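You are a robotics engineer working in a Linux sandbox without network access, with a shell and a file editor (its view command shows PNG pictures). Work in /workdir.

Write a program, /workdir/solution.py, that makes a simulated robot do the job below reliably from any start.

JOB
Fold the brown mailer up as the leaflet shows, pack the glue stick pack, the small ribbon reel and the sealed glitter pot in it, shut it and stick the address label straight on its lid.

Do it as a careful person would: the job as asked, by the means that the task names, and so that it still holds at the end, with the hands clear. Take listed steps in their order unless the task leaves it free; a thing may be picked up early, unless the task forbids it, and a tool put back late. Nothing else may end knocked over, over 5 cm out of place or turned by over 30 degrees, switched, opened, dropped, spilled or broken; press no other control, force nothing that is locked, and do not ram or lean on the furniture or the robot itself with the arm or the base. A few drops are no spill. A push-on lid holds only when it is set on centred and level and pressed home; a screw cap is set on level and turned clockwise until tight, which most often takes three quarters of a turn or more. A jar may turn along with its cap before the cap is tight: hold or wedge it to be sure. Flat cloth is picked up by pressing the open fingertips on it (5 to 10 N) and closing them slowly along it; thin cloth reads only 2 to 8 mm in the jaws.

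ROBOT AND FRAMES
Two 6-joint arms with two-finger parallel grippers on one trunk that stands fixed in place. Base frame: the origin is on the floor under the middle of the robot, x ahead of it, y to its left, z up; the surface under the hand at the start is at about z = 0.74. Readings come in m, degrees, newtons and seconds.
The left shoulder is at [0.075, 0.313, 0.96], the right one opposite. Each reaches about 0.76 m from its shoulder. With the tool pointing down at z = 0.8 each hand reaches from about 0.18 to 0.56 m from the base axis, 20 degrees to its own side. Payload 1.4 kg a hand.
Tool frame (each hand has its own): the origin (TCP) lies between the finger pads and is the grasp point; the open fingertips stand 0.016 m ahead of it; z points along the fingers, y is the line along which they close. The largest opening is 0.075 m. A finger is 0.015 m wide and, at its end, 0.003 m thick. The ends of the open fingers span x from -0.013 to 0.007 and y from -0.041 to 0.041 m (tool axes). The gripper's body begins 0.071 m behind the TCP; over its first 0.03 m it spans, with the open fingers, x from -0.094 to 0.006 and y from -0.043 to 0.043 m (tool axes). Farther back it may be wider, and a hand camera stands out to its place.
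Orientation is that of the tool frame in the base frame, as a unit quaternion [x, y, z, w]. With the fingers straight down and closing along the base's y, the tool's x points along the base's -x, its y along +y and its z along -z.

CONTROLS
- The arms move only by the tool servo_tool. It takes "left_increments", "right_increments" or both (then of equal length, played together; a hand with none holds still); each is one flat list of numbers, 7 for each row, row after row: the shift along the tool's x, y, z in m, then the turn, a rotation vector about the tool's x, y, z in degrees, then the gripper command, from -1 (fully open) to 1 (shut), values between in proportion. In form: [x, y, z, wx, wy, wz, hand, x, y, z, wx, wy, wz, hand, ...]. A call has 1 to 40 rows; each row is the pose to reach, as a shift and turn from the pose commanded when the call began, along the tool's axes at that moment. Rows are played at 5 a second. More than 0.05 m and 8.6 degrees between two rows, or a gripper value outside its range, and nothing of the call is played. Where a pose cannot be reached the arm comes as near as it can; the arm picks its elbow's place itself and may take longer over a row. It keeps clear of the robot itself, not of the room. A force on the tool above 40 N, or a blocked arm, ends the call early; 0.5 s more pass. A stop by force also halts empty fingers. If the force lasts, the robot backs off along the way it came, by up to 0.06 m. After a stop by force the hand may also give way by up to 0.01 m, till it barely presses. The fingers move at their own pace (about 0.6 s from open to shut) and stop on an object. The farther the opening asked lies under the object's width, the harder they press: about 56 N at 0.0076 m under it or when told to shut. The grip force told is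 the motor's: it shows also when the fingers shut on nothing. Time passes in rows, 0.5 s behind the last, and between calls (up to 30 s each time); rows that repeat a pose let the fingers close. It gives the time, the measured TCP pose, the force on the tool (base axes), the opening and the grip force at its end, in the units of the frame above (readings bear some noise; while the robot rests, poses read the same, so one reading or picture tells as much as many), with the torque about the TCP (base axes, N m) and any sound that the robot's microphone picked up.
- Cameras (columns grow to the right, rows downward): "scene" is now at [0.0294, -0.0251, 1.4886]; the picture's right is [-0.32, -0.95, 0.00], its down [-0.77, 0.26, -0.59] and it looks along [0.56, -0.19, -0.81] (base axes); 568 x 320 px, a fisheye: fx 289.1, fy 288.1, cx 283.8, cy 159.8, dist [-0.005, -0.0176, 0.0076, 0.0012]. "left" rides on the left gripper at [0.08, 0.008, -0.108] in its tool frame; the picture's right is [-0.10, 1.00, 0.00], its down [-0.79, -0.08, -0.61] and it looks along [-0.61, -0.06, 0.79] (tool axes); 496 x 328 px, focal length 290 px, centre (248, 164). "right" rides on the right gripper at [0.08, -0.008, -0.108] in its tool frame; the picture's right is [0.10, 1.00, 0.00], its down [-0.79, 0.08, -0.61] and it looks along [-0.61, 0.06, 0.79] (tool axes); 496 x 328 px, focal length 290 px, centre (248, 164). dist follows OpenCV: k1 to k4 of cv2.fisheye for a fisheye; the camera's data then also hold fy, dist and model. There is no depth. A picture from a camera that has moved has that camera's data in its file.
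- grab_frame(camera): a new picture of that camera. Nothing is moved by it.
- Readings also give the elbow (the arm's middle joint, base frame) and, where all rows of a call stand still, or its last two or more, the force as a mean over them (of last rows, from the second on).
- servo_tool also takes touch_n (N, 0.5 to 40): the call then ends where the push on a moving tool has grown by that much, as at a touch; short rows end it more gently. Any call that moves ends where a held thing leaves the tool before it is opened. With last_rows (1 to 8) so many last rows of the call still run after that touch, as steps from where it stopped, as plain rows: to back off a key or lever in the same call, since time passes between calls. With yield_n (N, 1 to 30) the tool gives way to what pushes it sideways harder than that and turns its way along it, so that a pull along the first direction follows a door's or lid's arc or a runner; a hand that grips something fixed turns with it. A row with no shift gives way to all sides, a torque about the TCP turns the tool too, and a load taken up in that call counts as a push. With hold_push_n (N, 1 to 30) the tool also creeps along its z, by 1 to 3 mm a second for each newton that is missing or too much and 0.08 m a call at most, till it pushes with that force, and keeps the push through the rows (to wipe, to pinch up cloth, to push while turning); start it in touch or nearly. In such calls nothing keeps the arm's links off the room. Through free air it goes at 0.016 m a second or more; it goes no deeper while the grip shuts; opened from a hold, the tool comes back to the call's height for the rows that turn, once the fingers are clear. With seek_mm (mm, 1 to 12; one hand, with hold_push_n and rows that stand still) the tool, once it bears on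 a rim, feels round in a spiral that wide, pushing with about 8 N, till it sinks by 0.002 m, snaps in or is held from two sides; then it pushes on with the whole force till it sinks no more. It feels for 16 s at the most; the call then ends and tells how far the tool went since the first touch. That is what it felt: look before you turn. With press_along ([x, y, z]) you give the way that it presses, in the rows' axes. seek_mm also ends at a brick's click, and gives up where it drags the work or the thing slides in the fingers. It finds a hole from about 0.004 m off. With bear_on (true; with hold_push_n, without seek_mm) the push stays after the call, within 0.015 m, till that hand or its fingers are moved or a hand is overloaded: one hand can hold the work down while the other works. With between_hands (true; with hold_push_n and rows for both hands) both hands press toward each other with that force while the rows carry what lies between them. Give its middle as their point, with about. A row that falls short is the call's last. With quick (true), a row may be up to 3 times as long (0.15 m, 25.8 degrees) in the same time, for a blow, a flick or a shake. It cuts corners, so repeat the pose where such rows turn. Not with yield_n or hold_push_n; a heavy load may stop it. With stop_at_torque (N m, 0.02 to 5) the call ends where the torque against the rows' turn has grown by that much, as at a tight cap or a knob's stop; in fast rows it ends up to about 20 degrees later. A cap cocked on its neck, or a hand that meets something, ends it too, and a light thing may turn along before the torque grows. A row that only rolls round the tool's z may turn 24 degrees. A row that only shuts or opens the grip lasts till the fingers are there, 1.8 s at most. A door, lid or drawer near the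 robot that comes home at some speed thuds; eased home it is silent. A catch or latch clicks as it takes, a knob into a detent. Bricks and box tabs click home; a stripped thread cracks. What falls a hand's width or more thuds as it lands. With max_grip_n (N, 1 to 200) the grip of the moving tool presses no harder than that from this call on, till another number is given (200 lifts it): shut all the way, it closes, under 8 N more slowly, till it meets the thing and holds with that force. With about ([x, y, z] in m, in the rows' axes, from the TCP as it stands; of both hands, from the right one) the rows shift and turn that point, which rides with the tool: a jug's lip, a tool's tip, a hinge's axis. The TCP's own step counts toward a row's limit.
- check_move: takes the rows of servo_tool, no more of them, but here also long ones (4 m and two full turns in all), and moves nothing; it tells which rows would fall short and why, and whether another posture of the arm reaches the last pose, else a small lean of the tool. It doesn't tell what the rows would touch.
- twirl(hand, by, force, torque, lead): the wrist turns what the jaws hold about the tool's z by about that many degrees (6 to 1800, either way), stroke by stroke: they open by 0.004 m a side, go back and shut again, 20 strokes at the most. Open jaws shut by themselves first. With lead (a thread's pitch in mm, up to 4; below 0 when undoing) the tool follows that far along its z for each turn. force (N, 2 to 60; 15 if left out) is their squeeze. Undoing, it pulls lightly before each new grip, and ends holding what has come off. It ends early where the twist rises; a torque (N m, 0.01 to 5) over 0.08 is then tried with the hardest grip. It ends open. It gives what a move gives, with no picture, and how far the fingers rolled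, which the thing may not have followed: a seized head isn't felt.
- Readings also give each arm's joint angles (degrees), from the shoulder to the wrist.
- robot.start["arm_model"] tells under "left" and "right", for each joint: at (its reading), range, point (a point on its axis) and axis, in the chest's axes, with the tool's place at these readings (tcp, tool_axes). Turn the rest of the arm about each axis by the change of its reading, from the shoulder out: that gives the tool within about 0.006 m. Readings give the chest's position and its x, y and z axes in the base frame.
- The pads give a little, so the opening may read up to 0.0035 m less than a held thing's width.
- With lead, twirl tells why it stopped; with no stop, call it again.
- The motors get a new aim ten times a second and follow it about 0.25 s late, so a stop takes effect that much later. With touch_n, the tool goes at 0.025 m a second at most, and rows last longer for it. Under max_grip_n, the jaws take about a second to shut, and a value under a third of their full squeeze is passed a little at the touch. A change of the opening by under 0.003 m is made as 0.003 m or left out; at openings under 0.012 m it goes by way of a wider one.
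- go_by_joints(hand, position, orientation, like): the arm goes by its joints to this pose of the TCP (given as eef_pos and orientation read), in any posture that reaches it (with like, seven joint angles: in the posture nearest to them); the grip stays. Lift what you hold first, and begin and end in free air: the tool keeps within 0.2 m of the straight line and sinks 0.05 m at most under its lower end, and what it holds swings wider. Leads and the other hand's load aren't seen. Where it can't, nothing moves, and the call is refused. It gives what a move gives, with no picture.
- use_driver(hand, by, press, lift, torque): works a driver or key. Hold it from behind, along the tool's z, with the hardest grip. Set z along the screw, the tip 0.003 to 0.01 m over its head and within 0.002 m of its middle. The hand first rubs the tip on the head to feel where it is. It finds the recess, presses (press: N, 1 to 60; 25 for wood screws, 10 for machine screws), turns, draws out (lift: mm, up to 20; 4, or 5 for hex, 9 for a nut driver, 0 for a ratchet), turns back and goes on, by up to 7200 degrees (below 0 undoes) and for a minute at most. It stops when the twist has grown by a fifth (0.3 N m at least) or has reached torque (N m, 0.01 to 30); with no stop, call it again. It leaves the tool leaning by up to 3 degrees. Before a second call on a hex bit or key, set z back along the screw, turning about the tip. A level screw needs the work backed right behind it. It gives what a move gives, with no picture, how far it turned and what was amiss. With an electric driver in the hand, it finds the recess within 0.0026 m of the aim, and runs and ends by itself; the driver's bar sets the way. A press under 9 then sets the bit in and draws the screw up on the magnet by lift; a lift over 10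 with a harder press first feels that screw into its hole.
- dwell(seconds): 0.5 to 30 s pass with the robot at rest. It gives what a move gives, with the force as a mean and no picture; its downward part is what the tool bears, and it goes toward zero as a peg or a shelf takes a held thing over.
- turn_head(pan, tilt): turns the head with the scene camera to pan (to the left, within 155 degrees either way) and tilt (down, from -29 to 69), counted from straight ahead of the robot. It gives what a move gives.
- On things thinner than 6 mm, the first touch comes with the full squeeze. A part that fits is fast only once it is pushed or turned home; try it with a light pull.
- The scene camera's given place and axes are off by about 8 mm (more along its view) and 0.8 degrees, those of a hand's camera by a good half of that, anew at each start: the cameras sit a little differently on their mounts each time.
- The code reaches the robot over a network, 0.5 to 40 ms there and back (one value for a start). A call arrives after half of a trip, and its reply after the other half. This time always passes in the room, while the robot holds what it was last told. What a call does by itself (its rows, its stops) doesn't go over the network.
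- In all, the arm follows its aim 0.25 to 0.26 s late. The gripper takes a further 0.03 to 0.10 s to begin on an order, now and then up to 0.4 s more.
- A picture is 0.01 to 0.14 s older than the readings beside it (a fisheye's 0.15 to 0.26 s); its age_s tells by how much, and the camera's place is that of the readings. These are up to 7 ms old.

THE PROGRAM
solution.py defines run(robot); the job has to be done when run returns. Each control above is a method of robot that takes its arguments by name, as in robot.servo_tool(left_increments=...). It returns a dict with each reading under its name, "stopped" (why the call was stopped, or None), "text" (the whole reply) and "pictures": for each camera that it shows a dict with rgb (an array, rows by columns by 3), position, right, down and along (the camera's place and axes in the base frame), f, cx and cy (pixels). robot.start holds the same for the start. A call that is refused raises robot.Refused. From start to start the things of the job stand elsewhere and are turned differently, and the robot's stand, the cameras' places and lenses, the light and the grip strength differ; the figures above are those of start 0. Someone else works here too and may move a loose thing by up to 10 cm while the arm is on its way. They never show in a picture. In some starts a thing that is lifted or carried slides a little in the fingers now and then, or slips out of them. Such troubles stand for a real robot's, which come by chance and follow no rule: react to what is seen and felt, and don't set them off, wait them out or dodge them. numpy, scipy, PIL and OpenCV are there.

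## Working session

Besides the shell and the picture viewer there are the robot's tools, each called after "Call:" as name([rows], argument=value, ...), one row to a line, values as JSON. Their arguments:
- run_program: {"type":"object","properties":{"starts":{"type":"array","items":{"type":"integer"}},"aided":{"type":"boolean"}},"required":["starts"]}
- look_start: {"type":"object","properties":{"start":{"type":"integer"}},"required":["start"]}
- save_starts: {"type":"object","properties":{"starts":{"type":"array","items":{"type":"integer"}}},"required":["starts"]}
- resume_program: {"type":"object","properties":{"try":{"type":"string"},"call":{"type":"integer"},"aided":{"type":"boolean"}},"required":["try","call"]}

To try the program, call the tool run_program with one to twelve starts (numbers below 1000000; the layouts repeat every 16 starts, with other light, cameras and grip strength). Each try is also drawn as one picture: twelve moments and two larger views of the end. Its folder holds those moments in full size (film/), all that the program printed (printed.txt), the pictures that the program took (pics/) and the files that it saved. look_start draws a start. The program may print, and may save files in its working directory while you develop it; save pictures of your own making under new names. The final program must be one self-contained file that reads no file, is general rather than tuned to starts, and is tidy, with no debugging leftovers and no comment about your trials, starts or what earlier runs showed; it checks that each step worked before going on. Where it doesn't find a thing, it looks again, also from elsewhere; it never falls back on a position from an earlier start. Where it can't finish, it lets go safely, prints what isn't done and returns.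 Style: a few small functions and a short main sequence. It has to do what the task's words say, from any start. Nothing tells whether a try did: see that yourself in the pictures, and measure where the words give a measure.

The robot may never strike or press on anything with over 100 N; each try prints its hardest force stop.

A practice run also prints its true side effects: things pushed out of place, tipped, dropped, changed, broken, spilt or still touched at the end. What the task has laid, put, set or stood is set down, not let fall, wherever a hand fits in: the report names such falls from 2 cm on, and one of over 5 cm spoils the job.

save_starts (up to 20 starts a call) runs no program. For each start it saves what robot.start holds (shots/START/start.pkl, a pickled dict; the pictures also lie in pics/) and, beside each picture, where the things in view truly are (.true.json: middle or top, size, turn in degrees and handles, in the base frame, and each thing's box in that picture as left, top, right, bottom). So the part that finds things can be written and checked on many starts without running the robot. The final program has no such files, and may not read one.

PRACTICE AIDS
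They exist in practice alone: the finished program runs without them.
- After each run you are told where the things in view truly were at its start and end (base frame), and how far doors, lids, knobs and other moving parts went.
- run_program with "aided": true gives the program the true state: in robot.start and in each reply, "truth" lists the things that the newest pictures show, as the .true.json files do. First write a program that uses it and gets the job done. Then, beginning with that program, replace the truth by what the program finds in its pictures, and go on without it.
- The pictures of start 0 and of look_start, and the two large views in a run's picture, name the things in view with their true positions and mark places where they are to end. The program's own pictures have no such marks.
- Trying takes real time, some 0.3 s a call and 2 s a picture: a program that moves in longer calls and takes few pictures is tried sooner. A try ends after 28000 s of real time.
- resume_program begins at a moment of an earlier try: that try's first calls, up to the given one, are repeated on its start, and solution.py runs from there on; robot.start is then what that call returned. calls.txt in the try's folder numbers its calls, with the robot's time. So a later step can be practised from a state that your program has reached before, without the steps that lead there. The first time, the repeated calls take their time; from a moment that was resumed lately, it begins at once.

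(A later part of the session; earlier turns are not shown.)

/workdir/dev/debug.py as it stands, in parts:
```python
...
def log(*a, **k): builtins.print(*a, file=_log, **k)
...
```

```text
truly, at the start (base frame, m): brown mailer middle [0.35, 0.024, 0.741], turned -157.0 degrees; glue stick pack middle [0.328, 0.304, 0.76], turned -124.0 degrees; brown mailer inside top [0.351, 0.02, 0.743], turned -157.0 degrees; small ribbon reel middle [0.437, 0.34, 0.764], turned 0.0 degrees; sealed glitter pot middle [0.318, 0.482, 0.76], turned -146.0 degrees; address label middle [0.319, -0.298, 0.815], turned -94.0 degrees; brown mailer right outer wall middle [0.244, -0.021, 0.741], turned to -0.0 degrees (shut 90.0, open 0.0); brown mailer right wall top middle [0.216, -0.033, 0.741], turned to -0.0 degrees (shut 90.0, open 0.0); brown mailer right back ear middle [0.281, -0.089, 0.741], turned to 0.0 degrees (shut 90.0, open 0.0); brown mailer right inner wall middle [0.19, -0.044, 0.741], turned to -0.0 degrees (shut 90.0, open 0.0); brown mailer right front ear middle [0.221, 0.052, 0.741], turned to -0.0 degrees (shut 90.0, open 0.0); brown mailer back wall middle [0.38, -0.048, 0.741], turned to -0.0 degrees (shut 90.0, open 0.0); brown mailer front wall middle [0.319, 0.095, 0.741], turned to 0.0 degrees (shut 90.0, open 0.0); brown mailer right lid wing middle [0.322, -0.157, 0.741], turned to 0.0 degrees (shut 90.0, open 0.0); order parts board middle [0.401, 0.399, 0.746], turned -83.0 degrees; brown mailer lid middle [0.41, -0.119, 0.741], turned to -0.0 degrees (shut 90.0, open 0.0)
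truly, at the end (base frame, m): brown mailer middle [0.311, -0.521, 0.925], turned 171.0 degrees; glue stick pack middle [0.328, 0.304, 0.76], turned -124.0 degrees; brown mailer inside top [0.311, -0.524, 0.923], turned 171.0 degrees; small ribbon reel middle [0.437, 0.34, 0.764], turned 0.0 degrees; sealed glitter pot middle [0.318, 0.482, 0.76], turned -146.0 degrees; address label middle [0.319, -0.298, 0.815], turned -94.0 degrees; brown mailer right front ear middle [0.227, -0.507, 0.967], turned to 89.5 degrees (shut 90.0, open 0.0); brown mailer right inner wall middle [0.227, -0.53, 0.945], turned to 112.0 degrees (shut 90.0, open 0.0); brown mailer right outer wall middle [0.221, -0.526, 0.943], turned to 90.0 degrees (shut 90.0, open 0.0); brown mailer right wall top middle [0.221, -0.548, 0.961], turned to 68.0 degrees (shut 90.0, open 0.0); brown mailer front wall middle [0.314, -0.506, 0.983], turned to 85.0 degrees (shut 90.0, open 0.0); brown mailer right lid wing middle [0.198, -0.621, 0.948], turned to 1.3 degrees (shut 90.0, open 0.0); brown mailer back wall middle [0.302, -0.575, 0.902], turned to 85.7 degrees (shut 90.0, open 0.0); brown mailer lid middle [0.293, -0.636, 0.947], turned to -0.5 degrees (shut 90.0, open 0.0); brown mailer left front ear middle [0.397, -0.535, 0.966], turned to 84.8 degrees (shut 90.0, open 0.0); brown mailer left back ear middle [0.388, -0.574, 0.919], turned to 91.1 degrees (shut 90.0, open 0.0)
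truly, parts that move: brown mailer right outer wall turns from 90 (shut) to 0 (open) degrees: -0 at the start, -0.1 to 90 on the way, 90 at the end; brown mailer right wall top turns from 90 (shut) to 0 (open) degrees: -0 at the start, -0 to 99.7 on the way, 68 at the end; brown mailer right back ear turns from 90 (shut) to 0 (open) degrees: 0 at the start, -33.1 to 155 on the way, 89.5 at the end; brown mailer right inner wall turns from 90 (shut) to 0 (open) degrees: -0 at the start, -0 to 112 on the way, 112 at the end; brown mailer right front ear turns from 90 (shut) to 0 (open) degrees: -0 at the start, -27.9 to 160.6 on the way, 89.5 at the end; brown mailer back wall turns from 90 (shut) to 0 (open) degrees: -0 at the start, -0 to 148 on the way, 85.7 at the end; brown mailer front wall turns from 90 (shut) to 0 (open) degrees: 0 at the start, 0 to 146.7 on the way, 85 at the end; brown mailer right lid wing turns from 90 (shut) to 0 (open) degrees: 0 at the start, 0 to 7 on the way, 1.3 at the end

start 7: the program ran to its end; ended at 746 s after 350 calls; force stops 0; side effects: none; picture: runs/093_start7/film.png
truly, at the start (base frame, m): brown mailer middle [0.453, -0.046, 0.741], turned 117.0 degrees; glue stick pack middle [0.464, 0.342, 0.761], turned 144.0 degrees; brown mailer inside top [0.449, -0.048, 0.743], turned 117.0 degrees; small ribbon reel middle [0.378, 0.214, 0.76], turned -48.0 degrees; sealed glitter pot middle [0.355, 0.373, 0.765], turned 120.0 degrees; address label middle [0.41, -0.413, 0.815], turned -74.0 degrees; brown mailer lid middle [0.316, -0.117, 0.741], turned to -0.0 degrees (shut 90.0, open 0.0); brown mailer tuck flap middle [0.251, -0.15, 0.741], turned to -0.0 degrees (shut 90.0, open 0.0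); brown mailer back wall middle [0.383, -0.082, 0.741], turned to -0.0 degrees (shut 90.0, open 0.0); brown mailer right lid wing middle [0.271, -0.032, 0.741], turned to 0.0 degrees (shut 90.0, open 0.0); brown mailer left lid wing middle [0.359, -0.203, 0.741], turned to 0.0 degrees (shut 90.0, open 0.0); brown mailer right back ear middle [0.336, 0.014, 0.741], turned to 0.0 degrees (shut 90.0, open 0.0); brown mailer left back ear middle [0.434, -0.177, 0.741], turned to 0.0 degrees (shut 90.0, open 0.0); brown mailer right outer wall middle [0.401, 0.056, 0.741], turned to -0.0 degrees (shut 90.0, open 0.0); brown mailer left outer wall middle [0.505, -0.149, 0.741], turned to -0.0 degrees (shut 90.0, open 0.0); brown mailer right inner wall middle [0.374, 0.108, 0.741], turned to 0.0 degrees (shut 90.0, open 0.0)
truly, at the end (base frame, m): brown mailer middle [0.402, -0.042, 0.741], turned -92.0 degrees; glue stick pack middle [0.431, -0.044, 0.752], turned 87.0 degrees; brown mailer inside top [0.406, -0.043, 0.743], turned -92.0 degrees; small ribbon reel middle [0.371, 0.201, 0.752], turned -49.0 degrees; sealed glitter pot middle [0.355, 0.374, 0.765], turned 120.0 degrees; address label middle [0.41, -0.413, 0.815], turned -74.0 degrees; brown mailer left wall top middle [0.406, 0.043, 0.794], turned to 94.8 degrees (shut 90.0, open 0.0); brown mailer left outer wall middle [0.406, 0.046, 0.768], turned to 89.5 degrees (shut 90.0, open 0.0); brown mailer left inner wall middle [0.406, 0.039, 0.768], turned to 84.4 degrees (shut 90.0, open 0.0); brown mailer front wall middle [0.351, -0.04, 0.768], turned to 90.2 degrees (shut 90.0, open 0.0); brown mailer left lid wing middle [0.474, 0.031, 0.846], turned to 93.3 degrees (shut 90.0, open 0.0); order parts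 board middle [0.414, 0.308, 0.746], turned -89.0 degrees; brown mailer back wall middle [0.454, -0.044, 0.768], turned to 89.2 degrees (shut 90.0, open 0.0); brown mailer lid middle [0.485, -0.046, 0.834], turned to -37.0 degrees (shut 90.0, open 0.0); brown mailer right wall top middle [0.399, -0.128, 0.795], turned to 88.1 degrees (shut 90.0, open 0.0); brown mailer tuck flap middle [0.508, -0.047, 0.895], turned to 55.6 degrees (shut 90.0, open 0.0)
truly, parts that move: brown mailer lid turns from 90 (shut) to 0 (open) degrees: -0 at the start, -64.3 to 12.4 on the way, -37 at the end; brown mailer tuck flap turns from 90 (shut) to 0 (open) degrees: -0 at the start, -1.9 to 98.2 on the way, 55.6 at the end; brown mailer back wall turns from 90 (shut) to 0 (open) degrees: -0 at the start, -0 to 149.6 on the way, 89.2 at the end; brown mailer right lid wing turns from 90 (shut) to 0 (open) degrees: 0 at the start, 0 to 172 on the way, 88.7 at the end; brown mailer left lid wing turns from 90 (shut) to 0 (open) degrees: 0 at the start, 0 to 172 on the way, 93.3 at the end; brown mailer right back ear turns from 90 (shut) to 0 (open) degrees: 0 at the start, -39.9 to 152.2 on the way, 89.4 at the end; brown mailer left back ear turns from 90 (shut) to 0 (open) degrees: 0 at the start, -39.9 to 151.9 on the way, 89.4 at the end; brown mailer right outer wall turns from 90 (shut) to 0 (open) degrees: -0 at the start, -0.1 to 90.5 on the way, 89.5 at the end

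start 8: the program ran to its end; ended at 370 s after 144 calls; force stops 0; side effects: order box right side is still touched; picture: runs/093_start8/film.png
truly, at the start (base frame, m): brown mailer middle [0.435, -0.078, 0.741], turned -104.0 degrees; glue stick pack middle [0.566, 0.317, 0.761], turned -85.0 degrees; brown mailer inside top [0.438, -0.078, 0.743], turned -104.0 degrees; small ribbon reel middle [0.447, 0.254, 0.764], turned -3.0 degrees; sealed glitter pot middle [0.425, 0.342, 0.765], turned -71.0 degrees; address label middle [0.511, -0.366, 0.815], turned -82.0 degrees; brown mailer right front ear middle [0.334, -0.163, 0.741], turned to -0.0 degrees (shut 90.0, open 0.0); brown mailer front wall middle [0.359, -0.059, 0.741], turned to 0.0 degrees (shut 90.0, open 0.0); brown mailer right outer wall middle [0.407, -0.189, 0.741], turned to -0.0 degrees (shut 90.0, open 0.0); brown mailer right wall top middle [0.399, -0.218, 0.741], turned to -0.0 degrees (shut 90.0, open 0.0); brown mailer right inner wall middle [0.392, -0.246, 0.741], turned to -0.0 degrees (shut 90.0, open 0.0); brown mailer left front ear middle [0.386, 0.045, 0.741], turned to -0.0 degrees (shut 90.0, open 0.0); brown mailer right back ear middle [0.483, -0.2, 0.741], turned to 0.0 degrees (shut 90.0, open 0.0); brown mailer back wall middle [0.51, -0.097, 0.741], turned to -0.0 degrees (shut 90.0, open 0.0); brown mailer left outer wall middle [0.463, 0.034, 0.741], turned to -0.0 degrees (shut 90.0, open 0.0); brown mailer left wall top middle [0.47, 0.063, 0.741], turned to -0.0 degrees (shut 90.0, open 0.0)
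truly, at the end (base frame, m): brown mailer middle [0.379, -0.042, 0.742], turned -90.0 degrees; brown mailer inside top [0.383, -0.042, 0.743], turned -90.0 degrees; small ribbon reel middle [0.447, 0.254, 0.764], turned -3.0 degrees; sealed glitter pot middle [0.425, 0.342, 0.765], turned -71.0 degrees; address label middle [0.511, -0.366, 0.815], turned -82.0 degrees; brown mailer right wall top middle [0.379, -0.187, 0.741], turned to 0.6 degrees (shut 90.0, open 0.0); brown mailer right outer wall middle [0.379, -0.157, 0.741], turned to -0.1 degrees (shut 90.0, open 0.0); brown mailer right front ear middle [0.347, -0.128, 0.769], turned to 86.9 degrees (shut 90.0, open 0.0); brown mailer right inner wall middle [0.379, -0.216, 0.742], turned to -0.1 degrees (shut 90.0, open 0.0); brown mailer right back ear middle [0.41, -0.126, 0.768], turned to 91.3 degrees (shut 90.0, open 0.0); brown mailer left front ear middle [0.347, 0.045, 0.769], turned to 83.7 degrees (shut 90.0, open 0.0); brown mailer left back ear middle [0.41, 0.043, 0.768], turned to 90.3 degrees (shut 90.0, open 0.0); brown mailer left outer wall middle [0.379, 0.073, 0.742], turned to 0.1 degrees (shut 90.0, open 0.0); brown mailer left lid wing middle [0.444, 0.054, 0.844], turned to 0.1 degrees (shut 90.0, open 0.0); brown mailer left wall top middle [0.379, 0.103, 0.742], turned to -0.0 degrees (shut 90.0, open 0.0); brown mailer front wall middle [0.325, -0.042, 0.768], turned to 84.6 degrees (shut 90.0, open 0.0)
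truly, parts that move: brown mailer right front ear turns from 90 (shut) to 0 (open) degrees: -0 at the start, -41.8 to 169 on the way, 86.9 at the end; brown mailer front wall turns from 90 (shut) to 0 (open) degrees: 0 at the start, 0 to 150.2 on the way, 84.6 at the end; brown mailer right outer wall turns from 90 (shut) to 0 (open) degrees: -0 at the start, -0.1 to 2.7 on the way, -0.1 at the end; brown mailer right wall top turns from 90 (shut) to 0 (open) degrees: -0 at the start, -0.8 to 0.6 on the way, 0.6 at the end; brown mailer right inner wall turns from 90 (shut) to 0 (open) degrees: -0 at the start, -0.5 to -0 on the way, -0.1 at the end; brown mailer left front ear turns from 90 (shut) to 0 (open) degrees: -0 at the start, -41.8 to 159.3 on the way, 83.7 at the end; brown mailer right back ear turns from 90 (shut) to 0 (open) degrees: 0 at the start, -71.2 to 153.3 on the way, 91.3 at the end; brown mailer back wall turns from 90 (shut) to 0 (open) degrees: -0 at the start, -0 to 158.7 on the way, 85.9 at the end

start 9: the program ran to its end; ended at 261 s after 117 calls; force stops 0; side effects: none; picture: runs/093_start9/film.png
truly, at the start (base frame, m): brown mailer middle [0.428, 0.02, 0.741], turned -122.0 degrees; glue stick pack middle [0.567, 0.437, 0.757], turned -169.0 degrees; brown mailer inside top [0.431, 0.018, 0.743], turned -122.0 degrees; small ribbon reel middle [0.495, 0.286, 0.764], turned 36.0 degrees; sealed glitter pot middle [0.448, 0.405, 0.765], turned 146.0 degrees; address label middle [0.488, -0.289, 0.815], turned -122.0 degrees; label feeder middle [0.527, -0.314, 0.777], turned -122.0 degrees; brown mailer right inner wall middle [0.336, -0.128, 0.741], turned to -0.0 degrees (shut 90.0, open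 0.0); brown mailer right wall top middle [0.351, -0.103, 0.741], turned to -0.0 degrees (shut 90.0, open 0.0); order parts board middle [0.49, 0.346, 0.746], turned -90.0 degrees; brown mailer right back ear middle [0.436, -0.112, 0.741], turned to 0.0 degrees (shut 90.0, open 0.0); brown mailer right outer wall middle [0.367, -0.078, 0.741], turned to -0.0 degrees (shut 90.0, open 0.0); brown mailer right lid wing middle [0.509, -0.144, 0.741], turned to 0.0 degrees (shut 90.0, open 0.0); brown mailer right front ear middle [0.306, -0.031, 0.741], turned to -0.0 degrees (shut 90.0, open 0.0)
truly, at the end (base frame, m): brown mailer middle [0.334, -0.04, 0.741], turned -90.0 degrees; glue stick pack middle [0.567, 0.437, 0.757], turned -169.0 degrees; brown mailer inside top [0.338, -0.04, 0.743], turned -90.0 degrees; small ribbon reel middle [0.495, 0.286, 0.764], turned 36.0 degrees; sealed glitter pot middle [0.448, 0.405, 0.765], turned 146.0 degrees; address label middle [0.488, -0.289, 0.815], turned -122.0 degrees; brown mailer right lid wing middle [0.412, -0.136, 0.842], turned to 0.3 degrees (shut 90.0, open 0.0); brown mailer front wall middle [0.258, -0.04, 0.751], turned to 20.7 degrees (shut 90.0, open 0.0); brown mailer right outer wall middle [0.333, -0.155, 0.742], turned to 0.2 degrees (shut 90.0, open 0.0); brown mailer right wall top middle [0.333, -0.185, 0.742], turned to -0.1 degrees (shut 90.0, open 0.0); brown mailer right back ear middle [0.398, -0.146, 0.764], turned to -16.9 degrees (shut 90.0, open 0.0); brown mailer right front ear middle [0.258, -0.147, 0.75], turned to 0.0 degrees (shut 90.0, open 0.0); brown mailer right inner wall middle [0.333, -0.214, 0.742], turned to 0.1 degrees (shut 90.0, open 0.0); brown mailer lid middle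 [0.412, -0.04, 0.841], turned to 0.5 degrees (shut 90.0, open 0.0); brown mailer back wall middle [0.392, -0.04, 0.767], turned to 74.6 degrees (shut 90.0, open 0.0); brown mailer tuck flap middle [0.43, -0.04, 0.911], turned to 1.4 degrees (shut 90.0, open 0.0)
truly, parts that move: brown mailer right inner wall turns from 90 (shut) to 0 (open) degrees: -0 at the start, -0 to 0.2 on the way, 0.1 at the end; brown mailer right wall top turns from 90 (shut) to 0 (open) degrees: -0 at the start, -0.1 to -0 on the way, -0.1 at the end; brown mailer right back ear turns from 90 (shut) to 0 (open) degrees: 0 at the start, -35.2 to 0.2 on the way, -16.9 at the end; brown mailer right outer wall turns from 90 (shut) to 0 (open) degrees: -0 at the start, -0 to 2.1 on the way, 0.2 at the end; brown mailer right lid wing turns from 90 (shut) to 0 (open) degrees: 0 at the start, 0 to 0.3 on the way, 0.3 at the end; brown mailer right front ear turns from 90 (shut) to 0 (open) degrees: -0 at the start, -0 to -0 on the way, 0 at the end; brown mailer back wall turns from 90 (shut) to 0 (open) degrees: -0 at the start, -0 to 148.5 on the way, 74.6 at the end; brown mailer front wall turns from 90 (shut) to 0 (open) degrees: 0 at the start, 0 to 45.5 on the way, 20.7 at the end

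start 10: the program ran to its end; ended at 447 s after 187 calls; force stops 0; side effects: none; picture: runs/093_start10/film.png
truly, at the start (base frame, m): brown mailer middle [0.334, -0.08, 0.741], turned -132.0 degrees; glue stick pack middle [0.442, 0.246, 0.761], turned -96.0 degrees; brown mailer inside top [0.337, -0.083, 0.743], turned -132.0 degrees; small ribbon reel middle [0.218, 0.183, 0.76], turned 42.0 degrees; sealed glitter pot middle [0.372, 0.235, 0.765], turned -140.0 degrees; address label middle [0.312, -0.443, 0.815], turned -110.0 degrees; brown mailer right outer wall middle [0.257, -0.166, 0.741], turned to -0.0 degrees (shut 90.0, open 0.0); brown mailer right back ear middle [0.32, -0.211, 0.741], turned to 0.0 degrees (shut 90.0, open 0.0); brown mailer right wall top middle [0.238, -0.189, 0.741], turned to -0.0 degrees (shut 90.0, open 0.0); brown mailer right inner wall middle [0.218, -0.21, 0.741], turned to -0.0 degrees (shut 90.0, open 0.0); brown mailer back wall middle [0.392, -0.132, 0.741], turned to -0.0 degrees (shut 90.0, open 0.0); brown mailer right front ear middle [0.205, -0.11, 0.741], turned to -0.0 degrees (shut 90.0, open 0.0); brown mailer front wall middle [0.276, -0.029, 0.741], turned to 0.0 degrees (shut 90.0, open 0.0); brown mailer right lid wing middle [0.386, -0.255, 0.741], turned to 0.0 degrees (shut 90.0, open 0.0); brown mailer lid middle [0.449, -0.183, 0.741], turned to -0.0 degrees (shut 90.0, open 0.0); brown mailer left back ear middle [0.462, -0.051, 0.741], turned to 0.0 degrees (shut 90.0, open 0.0)
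truly, at the end (base frame, m): brown mailer middle [0.387, -0.032, 0.741], turned -103.0 degrees; glue stick pack middle [0.449, 0.252, 0.761], turned -97.0 degrees; brown mailer inside top [0.391, -0.033, 0.743], turned -103.0 degrees; small ribbon reel middle [0.218, 0.183, 0.76], turned 42.0 degrees; sealed glitter pot middle [0.369, 0.256, 0.765], turned -142.0 degrees; address label middle [0.312, -0.443, 0.815], turned -110.0 degrees; label feeder middle [0.355, -0.459, 0.777], turned -110.0 degrees; order parts board middle [0.357, 0.254, 0.746], turned -96.0 degrees; brown mailer right inner wall middle [0.357, -0.167, 0.806], turned to 1.4 degrees (shut 90.0, open 0.0); brown mailer right wall top middle [0.359, -0.16, 0.778], turned to 34.3 degrees (shut 90.0, open 0.0); brown mailer right lid wing middle [0.425, -0.139, 0.845], turned to 1.4 degrees (shut 90.0, open 0.0)
truly, parts that move: brown mailer right outer wall turns from 90 (shut) to 0 (open) degrees: -0 at the start, -0.1 to 71.7 on the way, 46.7 at the end; brown mailer right back ear turns from 90 (shut) to 0 (open) degrees: 0 at the start, -29.5 to 147.9 on the way, 87.4 at the end; brown mailer right wall top turns from 90 (shut) to 0 (open) degrees: -0 at the start, -0 to 71 on the way, 34.3 at the end; brown mailer right inner wall turns from 90 (shut) to 0 (open) degrees: -0 at the start, -0.5 to 9.9 on the way, 1.4 at the end; brown mailer back wall turns from 90 (shut) to 0 (open) degrees: -0 at the start, -0 to 147.2 on the way, 84.5 at the end; brown mailer right front ear turns from 90 (shut) to 0 (open) degrees: -0 at the start, -22.5 to 159.5 on the way, 79.6 at the end; brown mailer front wall turns from 90 (shut) to 0 (open) degrees: 0 at the start, 0 to 144.4 on the way, 81.7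 at the end; brown mailer right lid wing turns from 90 (shut) to 0 (open) degrees: 0 at the start, 0 to 6.2 on the way, 1.4 at the end

start 11: the program ran to its end; ended at 138 s after 56 calls; force stops 0; side effects: none; picture: runs/093_start11/film.png
truly, at the start (base frame, m): brown mailer middle [0.447, -0.06, 0.741], turned 43.0 degrees; glue stick pack middle [0.493, 0.396, 0.754], turned 174.0 degrees; brown mailer inside top [0.445, -0.057, 0.743], turned 43.0 degrees; small ribbon reel middle [0.292, 0.367, 0.761], turned -98.0 degrees; sealed glitter pot middle [0.489, 0.279, 0.765], turned 4.0 degrees; address label middle [0.387, -0.323, 0.815], turned -59.0 degrees; order parts board middle [0.393, 0.284, 0.746], turned -86.0 degrees; brown mailer right lid wing middle [0.41, 0.119, 0.741], turned to 0.0 degrees (shut 90.0, open 0.0); brown mailer tuck flap middle [0.291, 0.105, 0.741], turned to -0.0 degrees (shut 90.0, open 0.0); brown mailer lid middle [0.341, 0.052, 0.741], turned to -0.0 degrees (shut 90.0, open 0.0); brown mailer right back ear middle [0.473, 0.07, 0.741], turned to 0.0 degrees (shut 90.0, open 0.0); label feeder middle [0.426, -0.299, 0.777], turned -59.0 degrees; brown mailer back wall middle [0.394, -0.003, 0.741], turned to -0.0 degrees (shut 90.0, open 0.0); brown mailer left lid wing middle [0.271, -0.013, 0.741], turned to 0.0 degrees (shut 90.0, open 0.0); brown mailer right outer wall middle [0.531, 0.019, 0.741], turned to -0.0 degrees (shut 90.0, open 0.0); brown mailer right wall top middle [0.553, 0.04, 0.741], turned to -0.0 degrees (shut 90.0, open 0.0)
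truly, at the end (base frame, m): brown mailer middle [0.372, 0.072, 0.742], turned 164.0 degrees; glue stick pack middle [0.493, 0.396, 0.754], turned 174.0 degrees; brown mailer inside top [0.371, 0.069, 0.743], turned 164.0 degrees; small ribbon reel middle [0.292, 0.368, 0.761], turned -98.0 degrees; sealed glitter pot middle [0.489, 0.279, 0.765], turned 4.0 degrees; address label middle [0.387, -0.323, 0.815], turned -59.0 degrees; brown mailer left inner wall middle [0.539, 0.024, 0.742], turned to 0.0 degrees (shut 90.0, open 0.0); brown mailer left wall top middle [0.511, 0.032, 0.742], turned to -0.0 degrees (shut 90.0, open 0.0); brown mailer left back ear middle [0.454, -0.031, 0.742], turned to 0.1 degrees (shut 90.0, open 0.0); brown mailer left outer wall middle [0.482, 0.041, 0.742], turned to -0.0 degrees (shut 90.0, open 0.0); brown mailer left lid wing middle [0.421, -0.103, 0.742], turned to 0.0 degrees (shut 90.0, open 0.0); brown mailer left front ear middle [0.496, 0.116, 0.742], turned to 0.0 degrees (shut 90.0, open 0.0); brown mailer back wall middle [0.35, -0.003, 0.742], turned to 0.0 degrees (shut 90.0, open 0.0); brown mailer lid middle [0.329, -0.076, 0.742], turned to 0.0 degrees (shut 90.0, open 0.0); brown mailer front wall middle [0.393, 0.147, 0.742], turned to 0.1 degrees (shut 90.0, open 0.0); order leaflet middle [0.743, -0.004, 0.873], turned -105.0 degrees
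truly, parts that move: brown mailer right lid wing turns from 90 (shut) to 0 (open) degrees: 0 at the start, 0 to 0 on the way, 0 at the end; brown mailer tuck flap turns from 90 (shut) to 0 (open) degrees: -0 at the start, -0 to -0 on the way, -0 at the end; brown mailer lid turns from 90 (shut) to 0 (open) degrees: -0 at the start, -0 to -0 on the way, 0 at the end; brown mailer right back ear turns from 90 (shut) to 0 (open) degrees: 0 at the start, 0 to 0 on the way, 0 at the end; brown mailer back wall turns from 90 (shut) to 0 (open) degrees: -0 at the start, -0 to -0 on the way, 0 at the end; brown mailer left lid wing turns from 90 (shut) to 0 (open) degrees: 0 at the start, 0 to 0 on the way, 0 at the end; brown mailer right outer wall turns from 90 (shut) to 0 (open) degrees: -0 at the start, -0 to -0 on the way, 0 at the end; brown mailer right wall top turns from 90 (shut) to 0 (open) degrees: -0 at the start, -0 to -0 on the way, -0 at the end
```

```bash
cd /workdir; cat > sm.sh <<'E'
#!/bin/bash
# summary of a multi-start run
for d in $(ls -d /workdir/runs/${1}_* | sort -V); do echo "## $(basename $d) $(grep '^==' $d/log.txt | tail -1)"; grep -E "TROUBLE|!!|^[A-Za-z<].*(Error|Trouble|Slip)|ALL DONE" $d/log.txt | cut -c1-${2:-110}; done
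E
chmod +x sm.sh; ./sm.sh 093
```

```text
## 093_start0 == s7: call 156, t=0 s, real 827 s
   !! a move ended early: stopped in row 1 (right hand): the held thing left the tool; the commanded pose is n
   TROUBLE a move ended early: stopped in row 1 (right hand): the held thing left the tool; the commanded pose
<run_path>.Trouble: the mailer is not to be seen
## 093_start1 == s6: call 152, t=0 s, real 775 s
   !! a pose is out of reach {'left': [6, -2]}
   TROUBLE a pose is out of reach
   !! a move ended early: stopped in row 19 (left hand): the arm was blocked (hand on something outside); the 
   TROUBLE a move ended early: stopped in row 19 (left hand): the arm was blocked (hand on something outside);
   !! a pose is out of reach {'left': [51, 57, 64, 57, 39, -3]}
   TROUBLE a pose is out of reach
   !! a pose is out of reach {'left': [51, 57, 64, 57, 39, -3]}
<run_path>.Trouble: a pose is out of reach
## 093_start2 == s1: call 72, t=0 s, real 310 s
   TROUBLE the back did not stay bent
   !! a pose is out of reach {'right': [0, 20, 29]}
   TROUBLE a pose is out of reach
   !! a pose is out of reach {'right': [0, 20, 29]}
<run_path>.Trouble: a pose is out of reach
## 093_start3 == s0: call 27, t=0 s, real 91 s
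   !! a pose is out of reach {'right': [6, -9]}
   TROUBLE a pose is out of reach
   !! a move ended early: stopped in row 23 (right hand): the force on the tool passed its limit at 40 N (the 
<run_path>.Trouble: a move ended early: stopped in row 23 (right hand): the force on the tool passed its limit
## 093_start4 == s6: call 164, t=0 s, real 897 s
   !! a pose is out of reach {'right': [6, -8]}
   TROUBLE a pose is out of reach
   !! a move ended early: out of reach {'right': [26, 24]}
   TROUBLE a move ended early: out of reach
   !! a move ended early: out of reach {'right': [26, 19]}
<run_path>.Trouble: a move ended early: out of reach
## 093_start5 == s0: call 27, t=0 s, real 87 s
   !! a pose is out of reach {'right': [6, -8]}
   TROUBLE a pose is out of reach
<run_path>.Trouble: the mailer is not to be seen
## 093_start6 == s7: call 146, t=0 s, real 781 s
   !! a move ended early: stopped in row 1 (left hand): the force on the tool passed its limit at 40 N (the re
   TROUBLE a move ended early: stopped in row 1 (left hand): the force on the tool passed its limit at 40 N (t
<run_path>.Trouble: the mailer is not to be seen
## 093_start7 == s14: call 335, t=0 s, real 1595 s
   !! a pose is out of reach {'right': [14, -2]}
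   TROUBLE a pose is out of reach
   TROUBLE the ribbon reel is no longer there
<run_path>.Trouble: the ribbon reel is no longer there
## 093_start8 == s6: call 140, t=0 s, real 737 s
   !! a move ended early: out of reach {'right': [28, 25]}
   TROUBLE a move ended early: out of reach
   !! a move ended early: out of reach {'right': [27, 20]}
<run_path>.Trouble: a move ended early: out of reach
## 093_start9 == s3: call 103, t=0 s, real 474 s
   TROUBLE the back did not stay bent
   !! a move ended early: stopped in row 32 (left hand): the arm was blocked (arm near the robot's body); the 
   TROUBLE a move ended early: stopped in row 32 (left hand): the arm was blocked (arm near the robot's body);
   !! a move ended early: stopped in row 26 (left hand): the arm was blocked (arm near the robot's body); the 
<run_path>.Trouble: a move ended early: stopped in row 26 (left hand): the arm was blocked (arm near the robot
## 093_start10 == s7: call 142, t=0 s, real 769 s
   !! a move ended early: stopped in row 2 (right hand): the held thing left the tool; the commanded pose is n
   !! a move ended early: stopped in row 14 (left hand): the arm was blocked; the commanded pose is now the me
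   TROUBLE a move ended early: stopped in row 14 (left hand): the arm was blocked; the commanded pose is now t
<run_path>.Trouble: the mailer is not to be seen
## 093_start11 == s0: call 27, t=0 s, real 89 s
   !! a pose is out of reach {'right': [16, -2]}
   TROUBLE a pose is out of reach
   !! a pose is out of reach {'right': [6, -8]}
<run_path>.Trouble: a pose is out of reach
```

```bash
cd /workdir && ls && wc -l src/*.py && cat src/10_geometry.py src/20_arm.py
```

```text
dev
lg.sh
mk.sh
pics
runs
shots
sm.sh
solution.py
src
src_ctx8
start0
v
   90 src/10_geometry.py
   76 src/20_arm.py
   97 src/30_mailer.py
  240 src/40_vision.py
   85 src/45_things.py
  286 src/50_rig.py
  114 src/60_shift.py
  226 src/70_fold.py
  105 src/75_sides.py
  117 src/80_lid.py
   82 src/85_pack.py
   93 src/88_label.py
  141 src/89_job.py
 1752 total
"""Fold the mailer, pack the three items, shut it and stick the address label on its lid.

Lengths are in metres and angles in degrees. The mailer's own axes are u (to its right), v (from the
front wall to the lid) and w (up). Its pose, its crease angles and the errors of both arms and of all
cameras are estimated together by fitting a model of the blank to the edges seen in the pictures.
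"""
from collections import namedtuple

import cv2
import numpy as np
from scipy.ndimage import map_coordinates
from scipy.optimize import least_squares
from scipy.spatial.transform import Rotation

TABLE = 0.74
SIDE = {'left': 1, 'right': -1}
OTHER = {'left': 'right', 'right': 'left'}
X, Y, Z = np.eye(3)
DOWN = np.diag([-1., 1, -1])


class Trouble(Exception):
    """A step did not go as planned."""


class Slip(Trouble):
    """What was between the jaws has left them."""


# ---------------------------------------------------------------- geometry

def sind(a):
    return np.sin(np.radians(a))


def cosd(a):
    return np.cos(np.radians(a))


def wrap(a):
    return (a + 180) % 360 - 180


def unit(v):
    return v / (np.linalg.norm(v, axis=-1, keepdims=True) + 1e-12)


def spin(vector):
    return cv2.Rodrigues(np.radians(np.asarray(vector, float)))[0]


def spin_between(A, B):
    return Rotation.from_matrix(A.T @ B).as_rotvec(degrees=True)


def frame(z, x):
    z = unit(z)
    x = unit(x - z * (z @ x))
    return np.column_stack([x, np.cross(z, x), z])


def shifts(axes):
    """Twists (velocity of the origin, rate of turn) of unit shifts along these axes."""
    return np.hstack([axes, 0 * axes])


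def turns(axes, points):
    """Twists of turns by one degree about these axes through these points."""
    return np.radians(np.hstack([np.cross(points, axes), axes]))


def camera_of(picture):
    return np.array(picture['position']), np.column_stack([picture['right'], picture['down'], picture['along']])


def project(picture, camera, points):
    """Pixels of points in the base frame."""
    d = (points - camera[0]) @ camera[1]
    centre = [picture['cx'], picture['cy']]
    if picture.get('model') != 'fisheye':
        return d[..., :2] / np.maximum(d[..., 2:], 1e-3) * picture['f'] + centre
    r = np.hypot(d[..., :1], d[..., 1:2]) + 1e-9
    a = np.arctan2(r, d[..., 2:])
    a = a * (1 + sum(k * a ** (2 * i + 2) for i, k in enumerate(picture['dist'])))
    return d[..., :2] * a / r * [picture['f'], picture['fy']] + centre


def sample(image, pixels):
    return map_coordinates(image, [pixels[..., 1], pixels[..., 0]], order=1, cval=np.nan)


# ---------------------------------------------------------------- the arms

LIMITS = np.array([[-148, 173], [-88, 118], [2, 175], [-88, 88], [2, 178], [-118, 118]], float)
STIFFNESS = np.array([80, 80, 80, 11, 11, 11.])  # N m per radian
STAND = np.array([0.15, 0.85])                   # how far forward and up the robot's stand reaches
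TIP = 0.016                                      # the fingertips stand this far ahead of the TCP


def shoulder(hand):
    return np.array([0.06, 0.3 * SIDE[hand], 0.96])


def joints(hand, tip, R):
    """Joint angles for a pose of the fingertips, and how many degrees they stay within their limits."""
    s = SIDE[hand]
    wrist = tip - R @ [0.044, 0, 0.1663 + TIP] - shoulder(hand)
    swing = np.degrees(np.arctan2(wrist[1], wrist[0]))
    pitch, yaw, roll = Rotation.from_matrix(spin(-swing * Z) @ R @ DOWN).as_euler('YXZ', degrees=True)
    r, h = np.hypot(*wrist[:2]) - 0.02 + 0.074 * sind(pitch), wrist[2] + 0.074 * cosd(pitch)
    a, b, d = 0.264, 0.2522, np.hypot(r, h)
    bend, rise = np.degrees(np.arccos(np.clip([(d * d - a * a - b * b) / (2 * a * b), (d * d + a * a - b * b) / (2 * a * d)], -1, 1)))
    upper, elbow = np.degrees(np.arctan2(r, h)) - rise, bend + 13.76
    q = np.array([-s * swing, upper, elbow, 180 + pitch - upper - elbow, 90 + s * yaw, s * roll])
    return q, min(*(q - LIMITS[:, 0]), *(LIMITS[:, 1] - q), 1000 * (a + b - d) - 2)


def forward(hand, q):
    """The pose of the fingertips for joint angles, and each joint's axis and a point on it."""
    s = SIDE[hand]
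    links = [(shoulder(hand), -s * Z, 0), ([0.02, 0, 0], Y, 0), ([0, 0, 0.264], Y, 90),
             ([0.245, 0, 0.06], Y, 90), ([0, 0, -0.074], s * X, 90), ([0, 0, 0], s * Z, 0)]
    p, R, axes, points = np.zeros(3), np.eye(3), [], []
    for (offset, axis, zero), angle in zip(links, q):
        p = p + R @ offset
        axes.append(R @ axis)
        points.append(p)
        R = R @ spin(axis * (angle - zero))
    return p + R @ [-0.044, 0, -0.1663 - TIP], R @ DOWN, np.array(axes), np.array(points)


def as_it_is(hand, errors, tip, R):
    """The true pose for a pose that is read, and the twists of the errors: shift, tilt, joint offsets."""
    tilt, base = spin([*errors[3:5], 0]), shoulder(hand)
    tip, R, axes, points = forward(hand, joints(hand, tip, R)[0] + errors[5:11])
    moved = (np.vstack([tip, base, base, points]) - base) @ tilt.T + base + errors[:3]
    return moved[0], tilt @ R, np.vstack([shifts(np.eye(3)), turns(np.vstack([X, Y, axes @ tilt.T]), moved[1:])])


def command_for(hand, errors, tip, R, force):
    """The joint angles to command for the soft arm to be at a true pose and exert a force there."""
    tilt, base = spin([*errors[3:5], 0]), shoulder(hand)
    tip = tilt.T @ (tip - errors[:3] - base) + base
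    q, margin = joints(hand, tip, tilt.T @ R)
    axes, points = forward(hand, q)[2:]
    q = q - errors[5:11] + np.degrees(np.cross(axes, tip - points) @ force / STIFFNESS)
    return q, min(margin + 5, *(q - LIMITS[:, 0]), *(LIMITS[:, 1] - q), q[2] - 16)


def arm_balls(hand, tip, R, opening):
    """Balls (x, y, z, radius) that fill the fingers, the gripper with its camera, and the arm."""
    finger = [(-2, 2, -4, 6), (-6, 3, -14, 9), (-5, 6, -28, 11), (-20, 5, -28, 11), (-9, 10, -48, 16), (-34, 10, -48, 16),
              (-12, 14, -70, 19), (-38, 14, -70, 19), (-62, 14, -70, 19)]
    body = [(x, y, -102, 22) for x in (-12, -44, -76) for y in (-25, 25)] + [(-44, 0, -140, 36), (40, 0, -150, 20), (88, 0, -141, 26)]
    balls = np.array([(x, s * (y + 500 * opening), z, r) for s in (-1, 1) for x, y, z, r in finger] + body) / 1000
    balls[:, :3] = tip + balls[:, :3] @ R.T
    axes, points = forward(hand, joints(hand, tip, R)[0])[2:]
    motor = [(*(points[4] + SIDE[hand] * out * axes[4]), 0.036) for out in (0.045, 0.072)]
    links = np.vstack([np.linspace(a, b, 6) for a, b in zip(points[1:4], points[2:5])])
    return np.vstack([balls, motor, np.c_[links, np.full(len(links), 0.05)]])


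def gap_to_stand(hand, tip, R, opening):
    balls = arm_balls(hand, tip, R, opening)
    return (np.hypot(*np.maximum(balls[:, [0, 2]] - STAND, 0).T) - balls[:, 3]).min()
```

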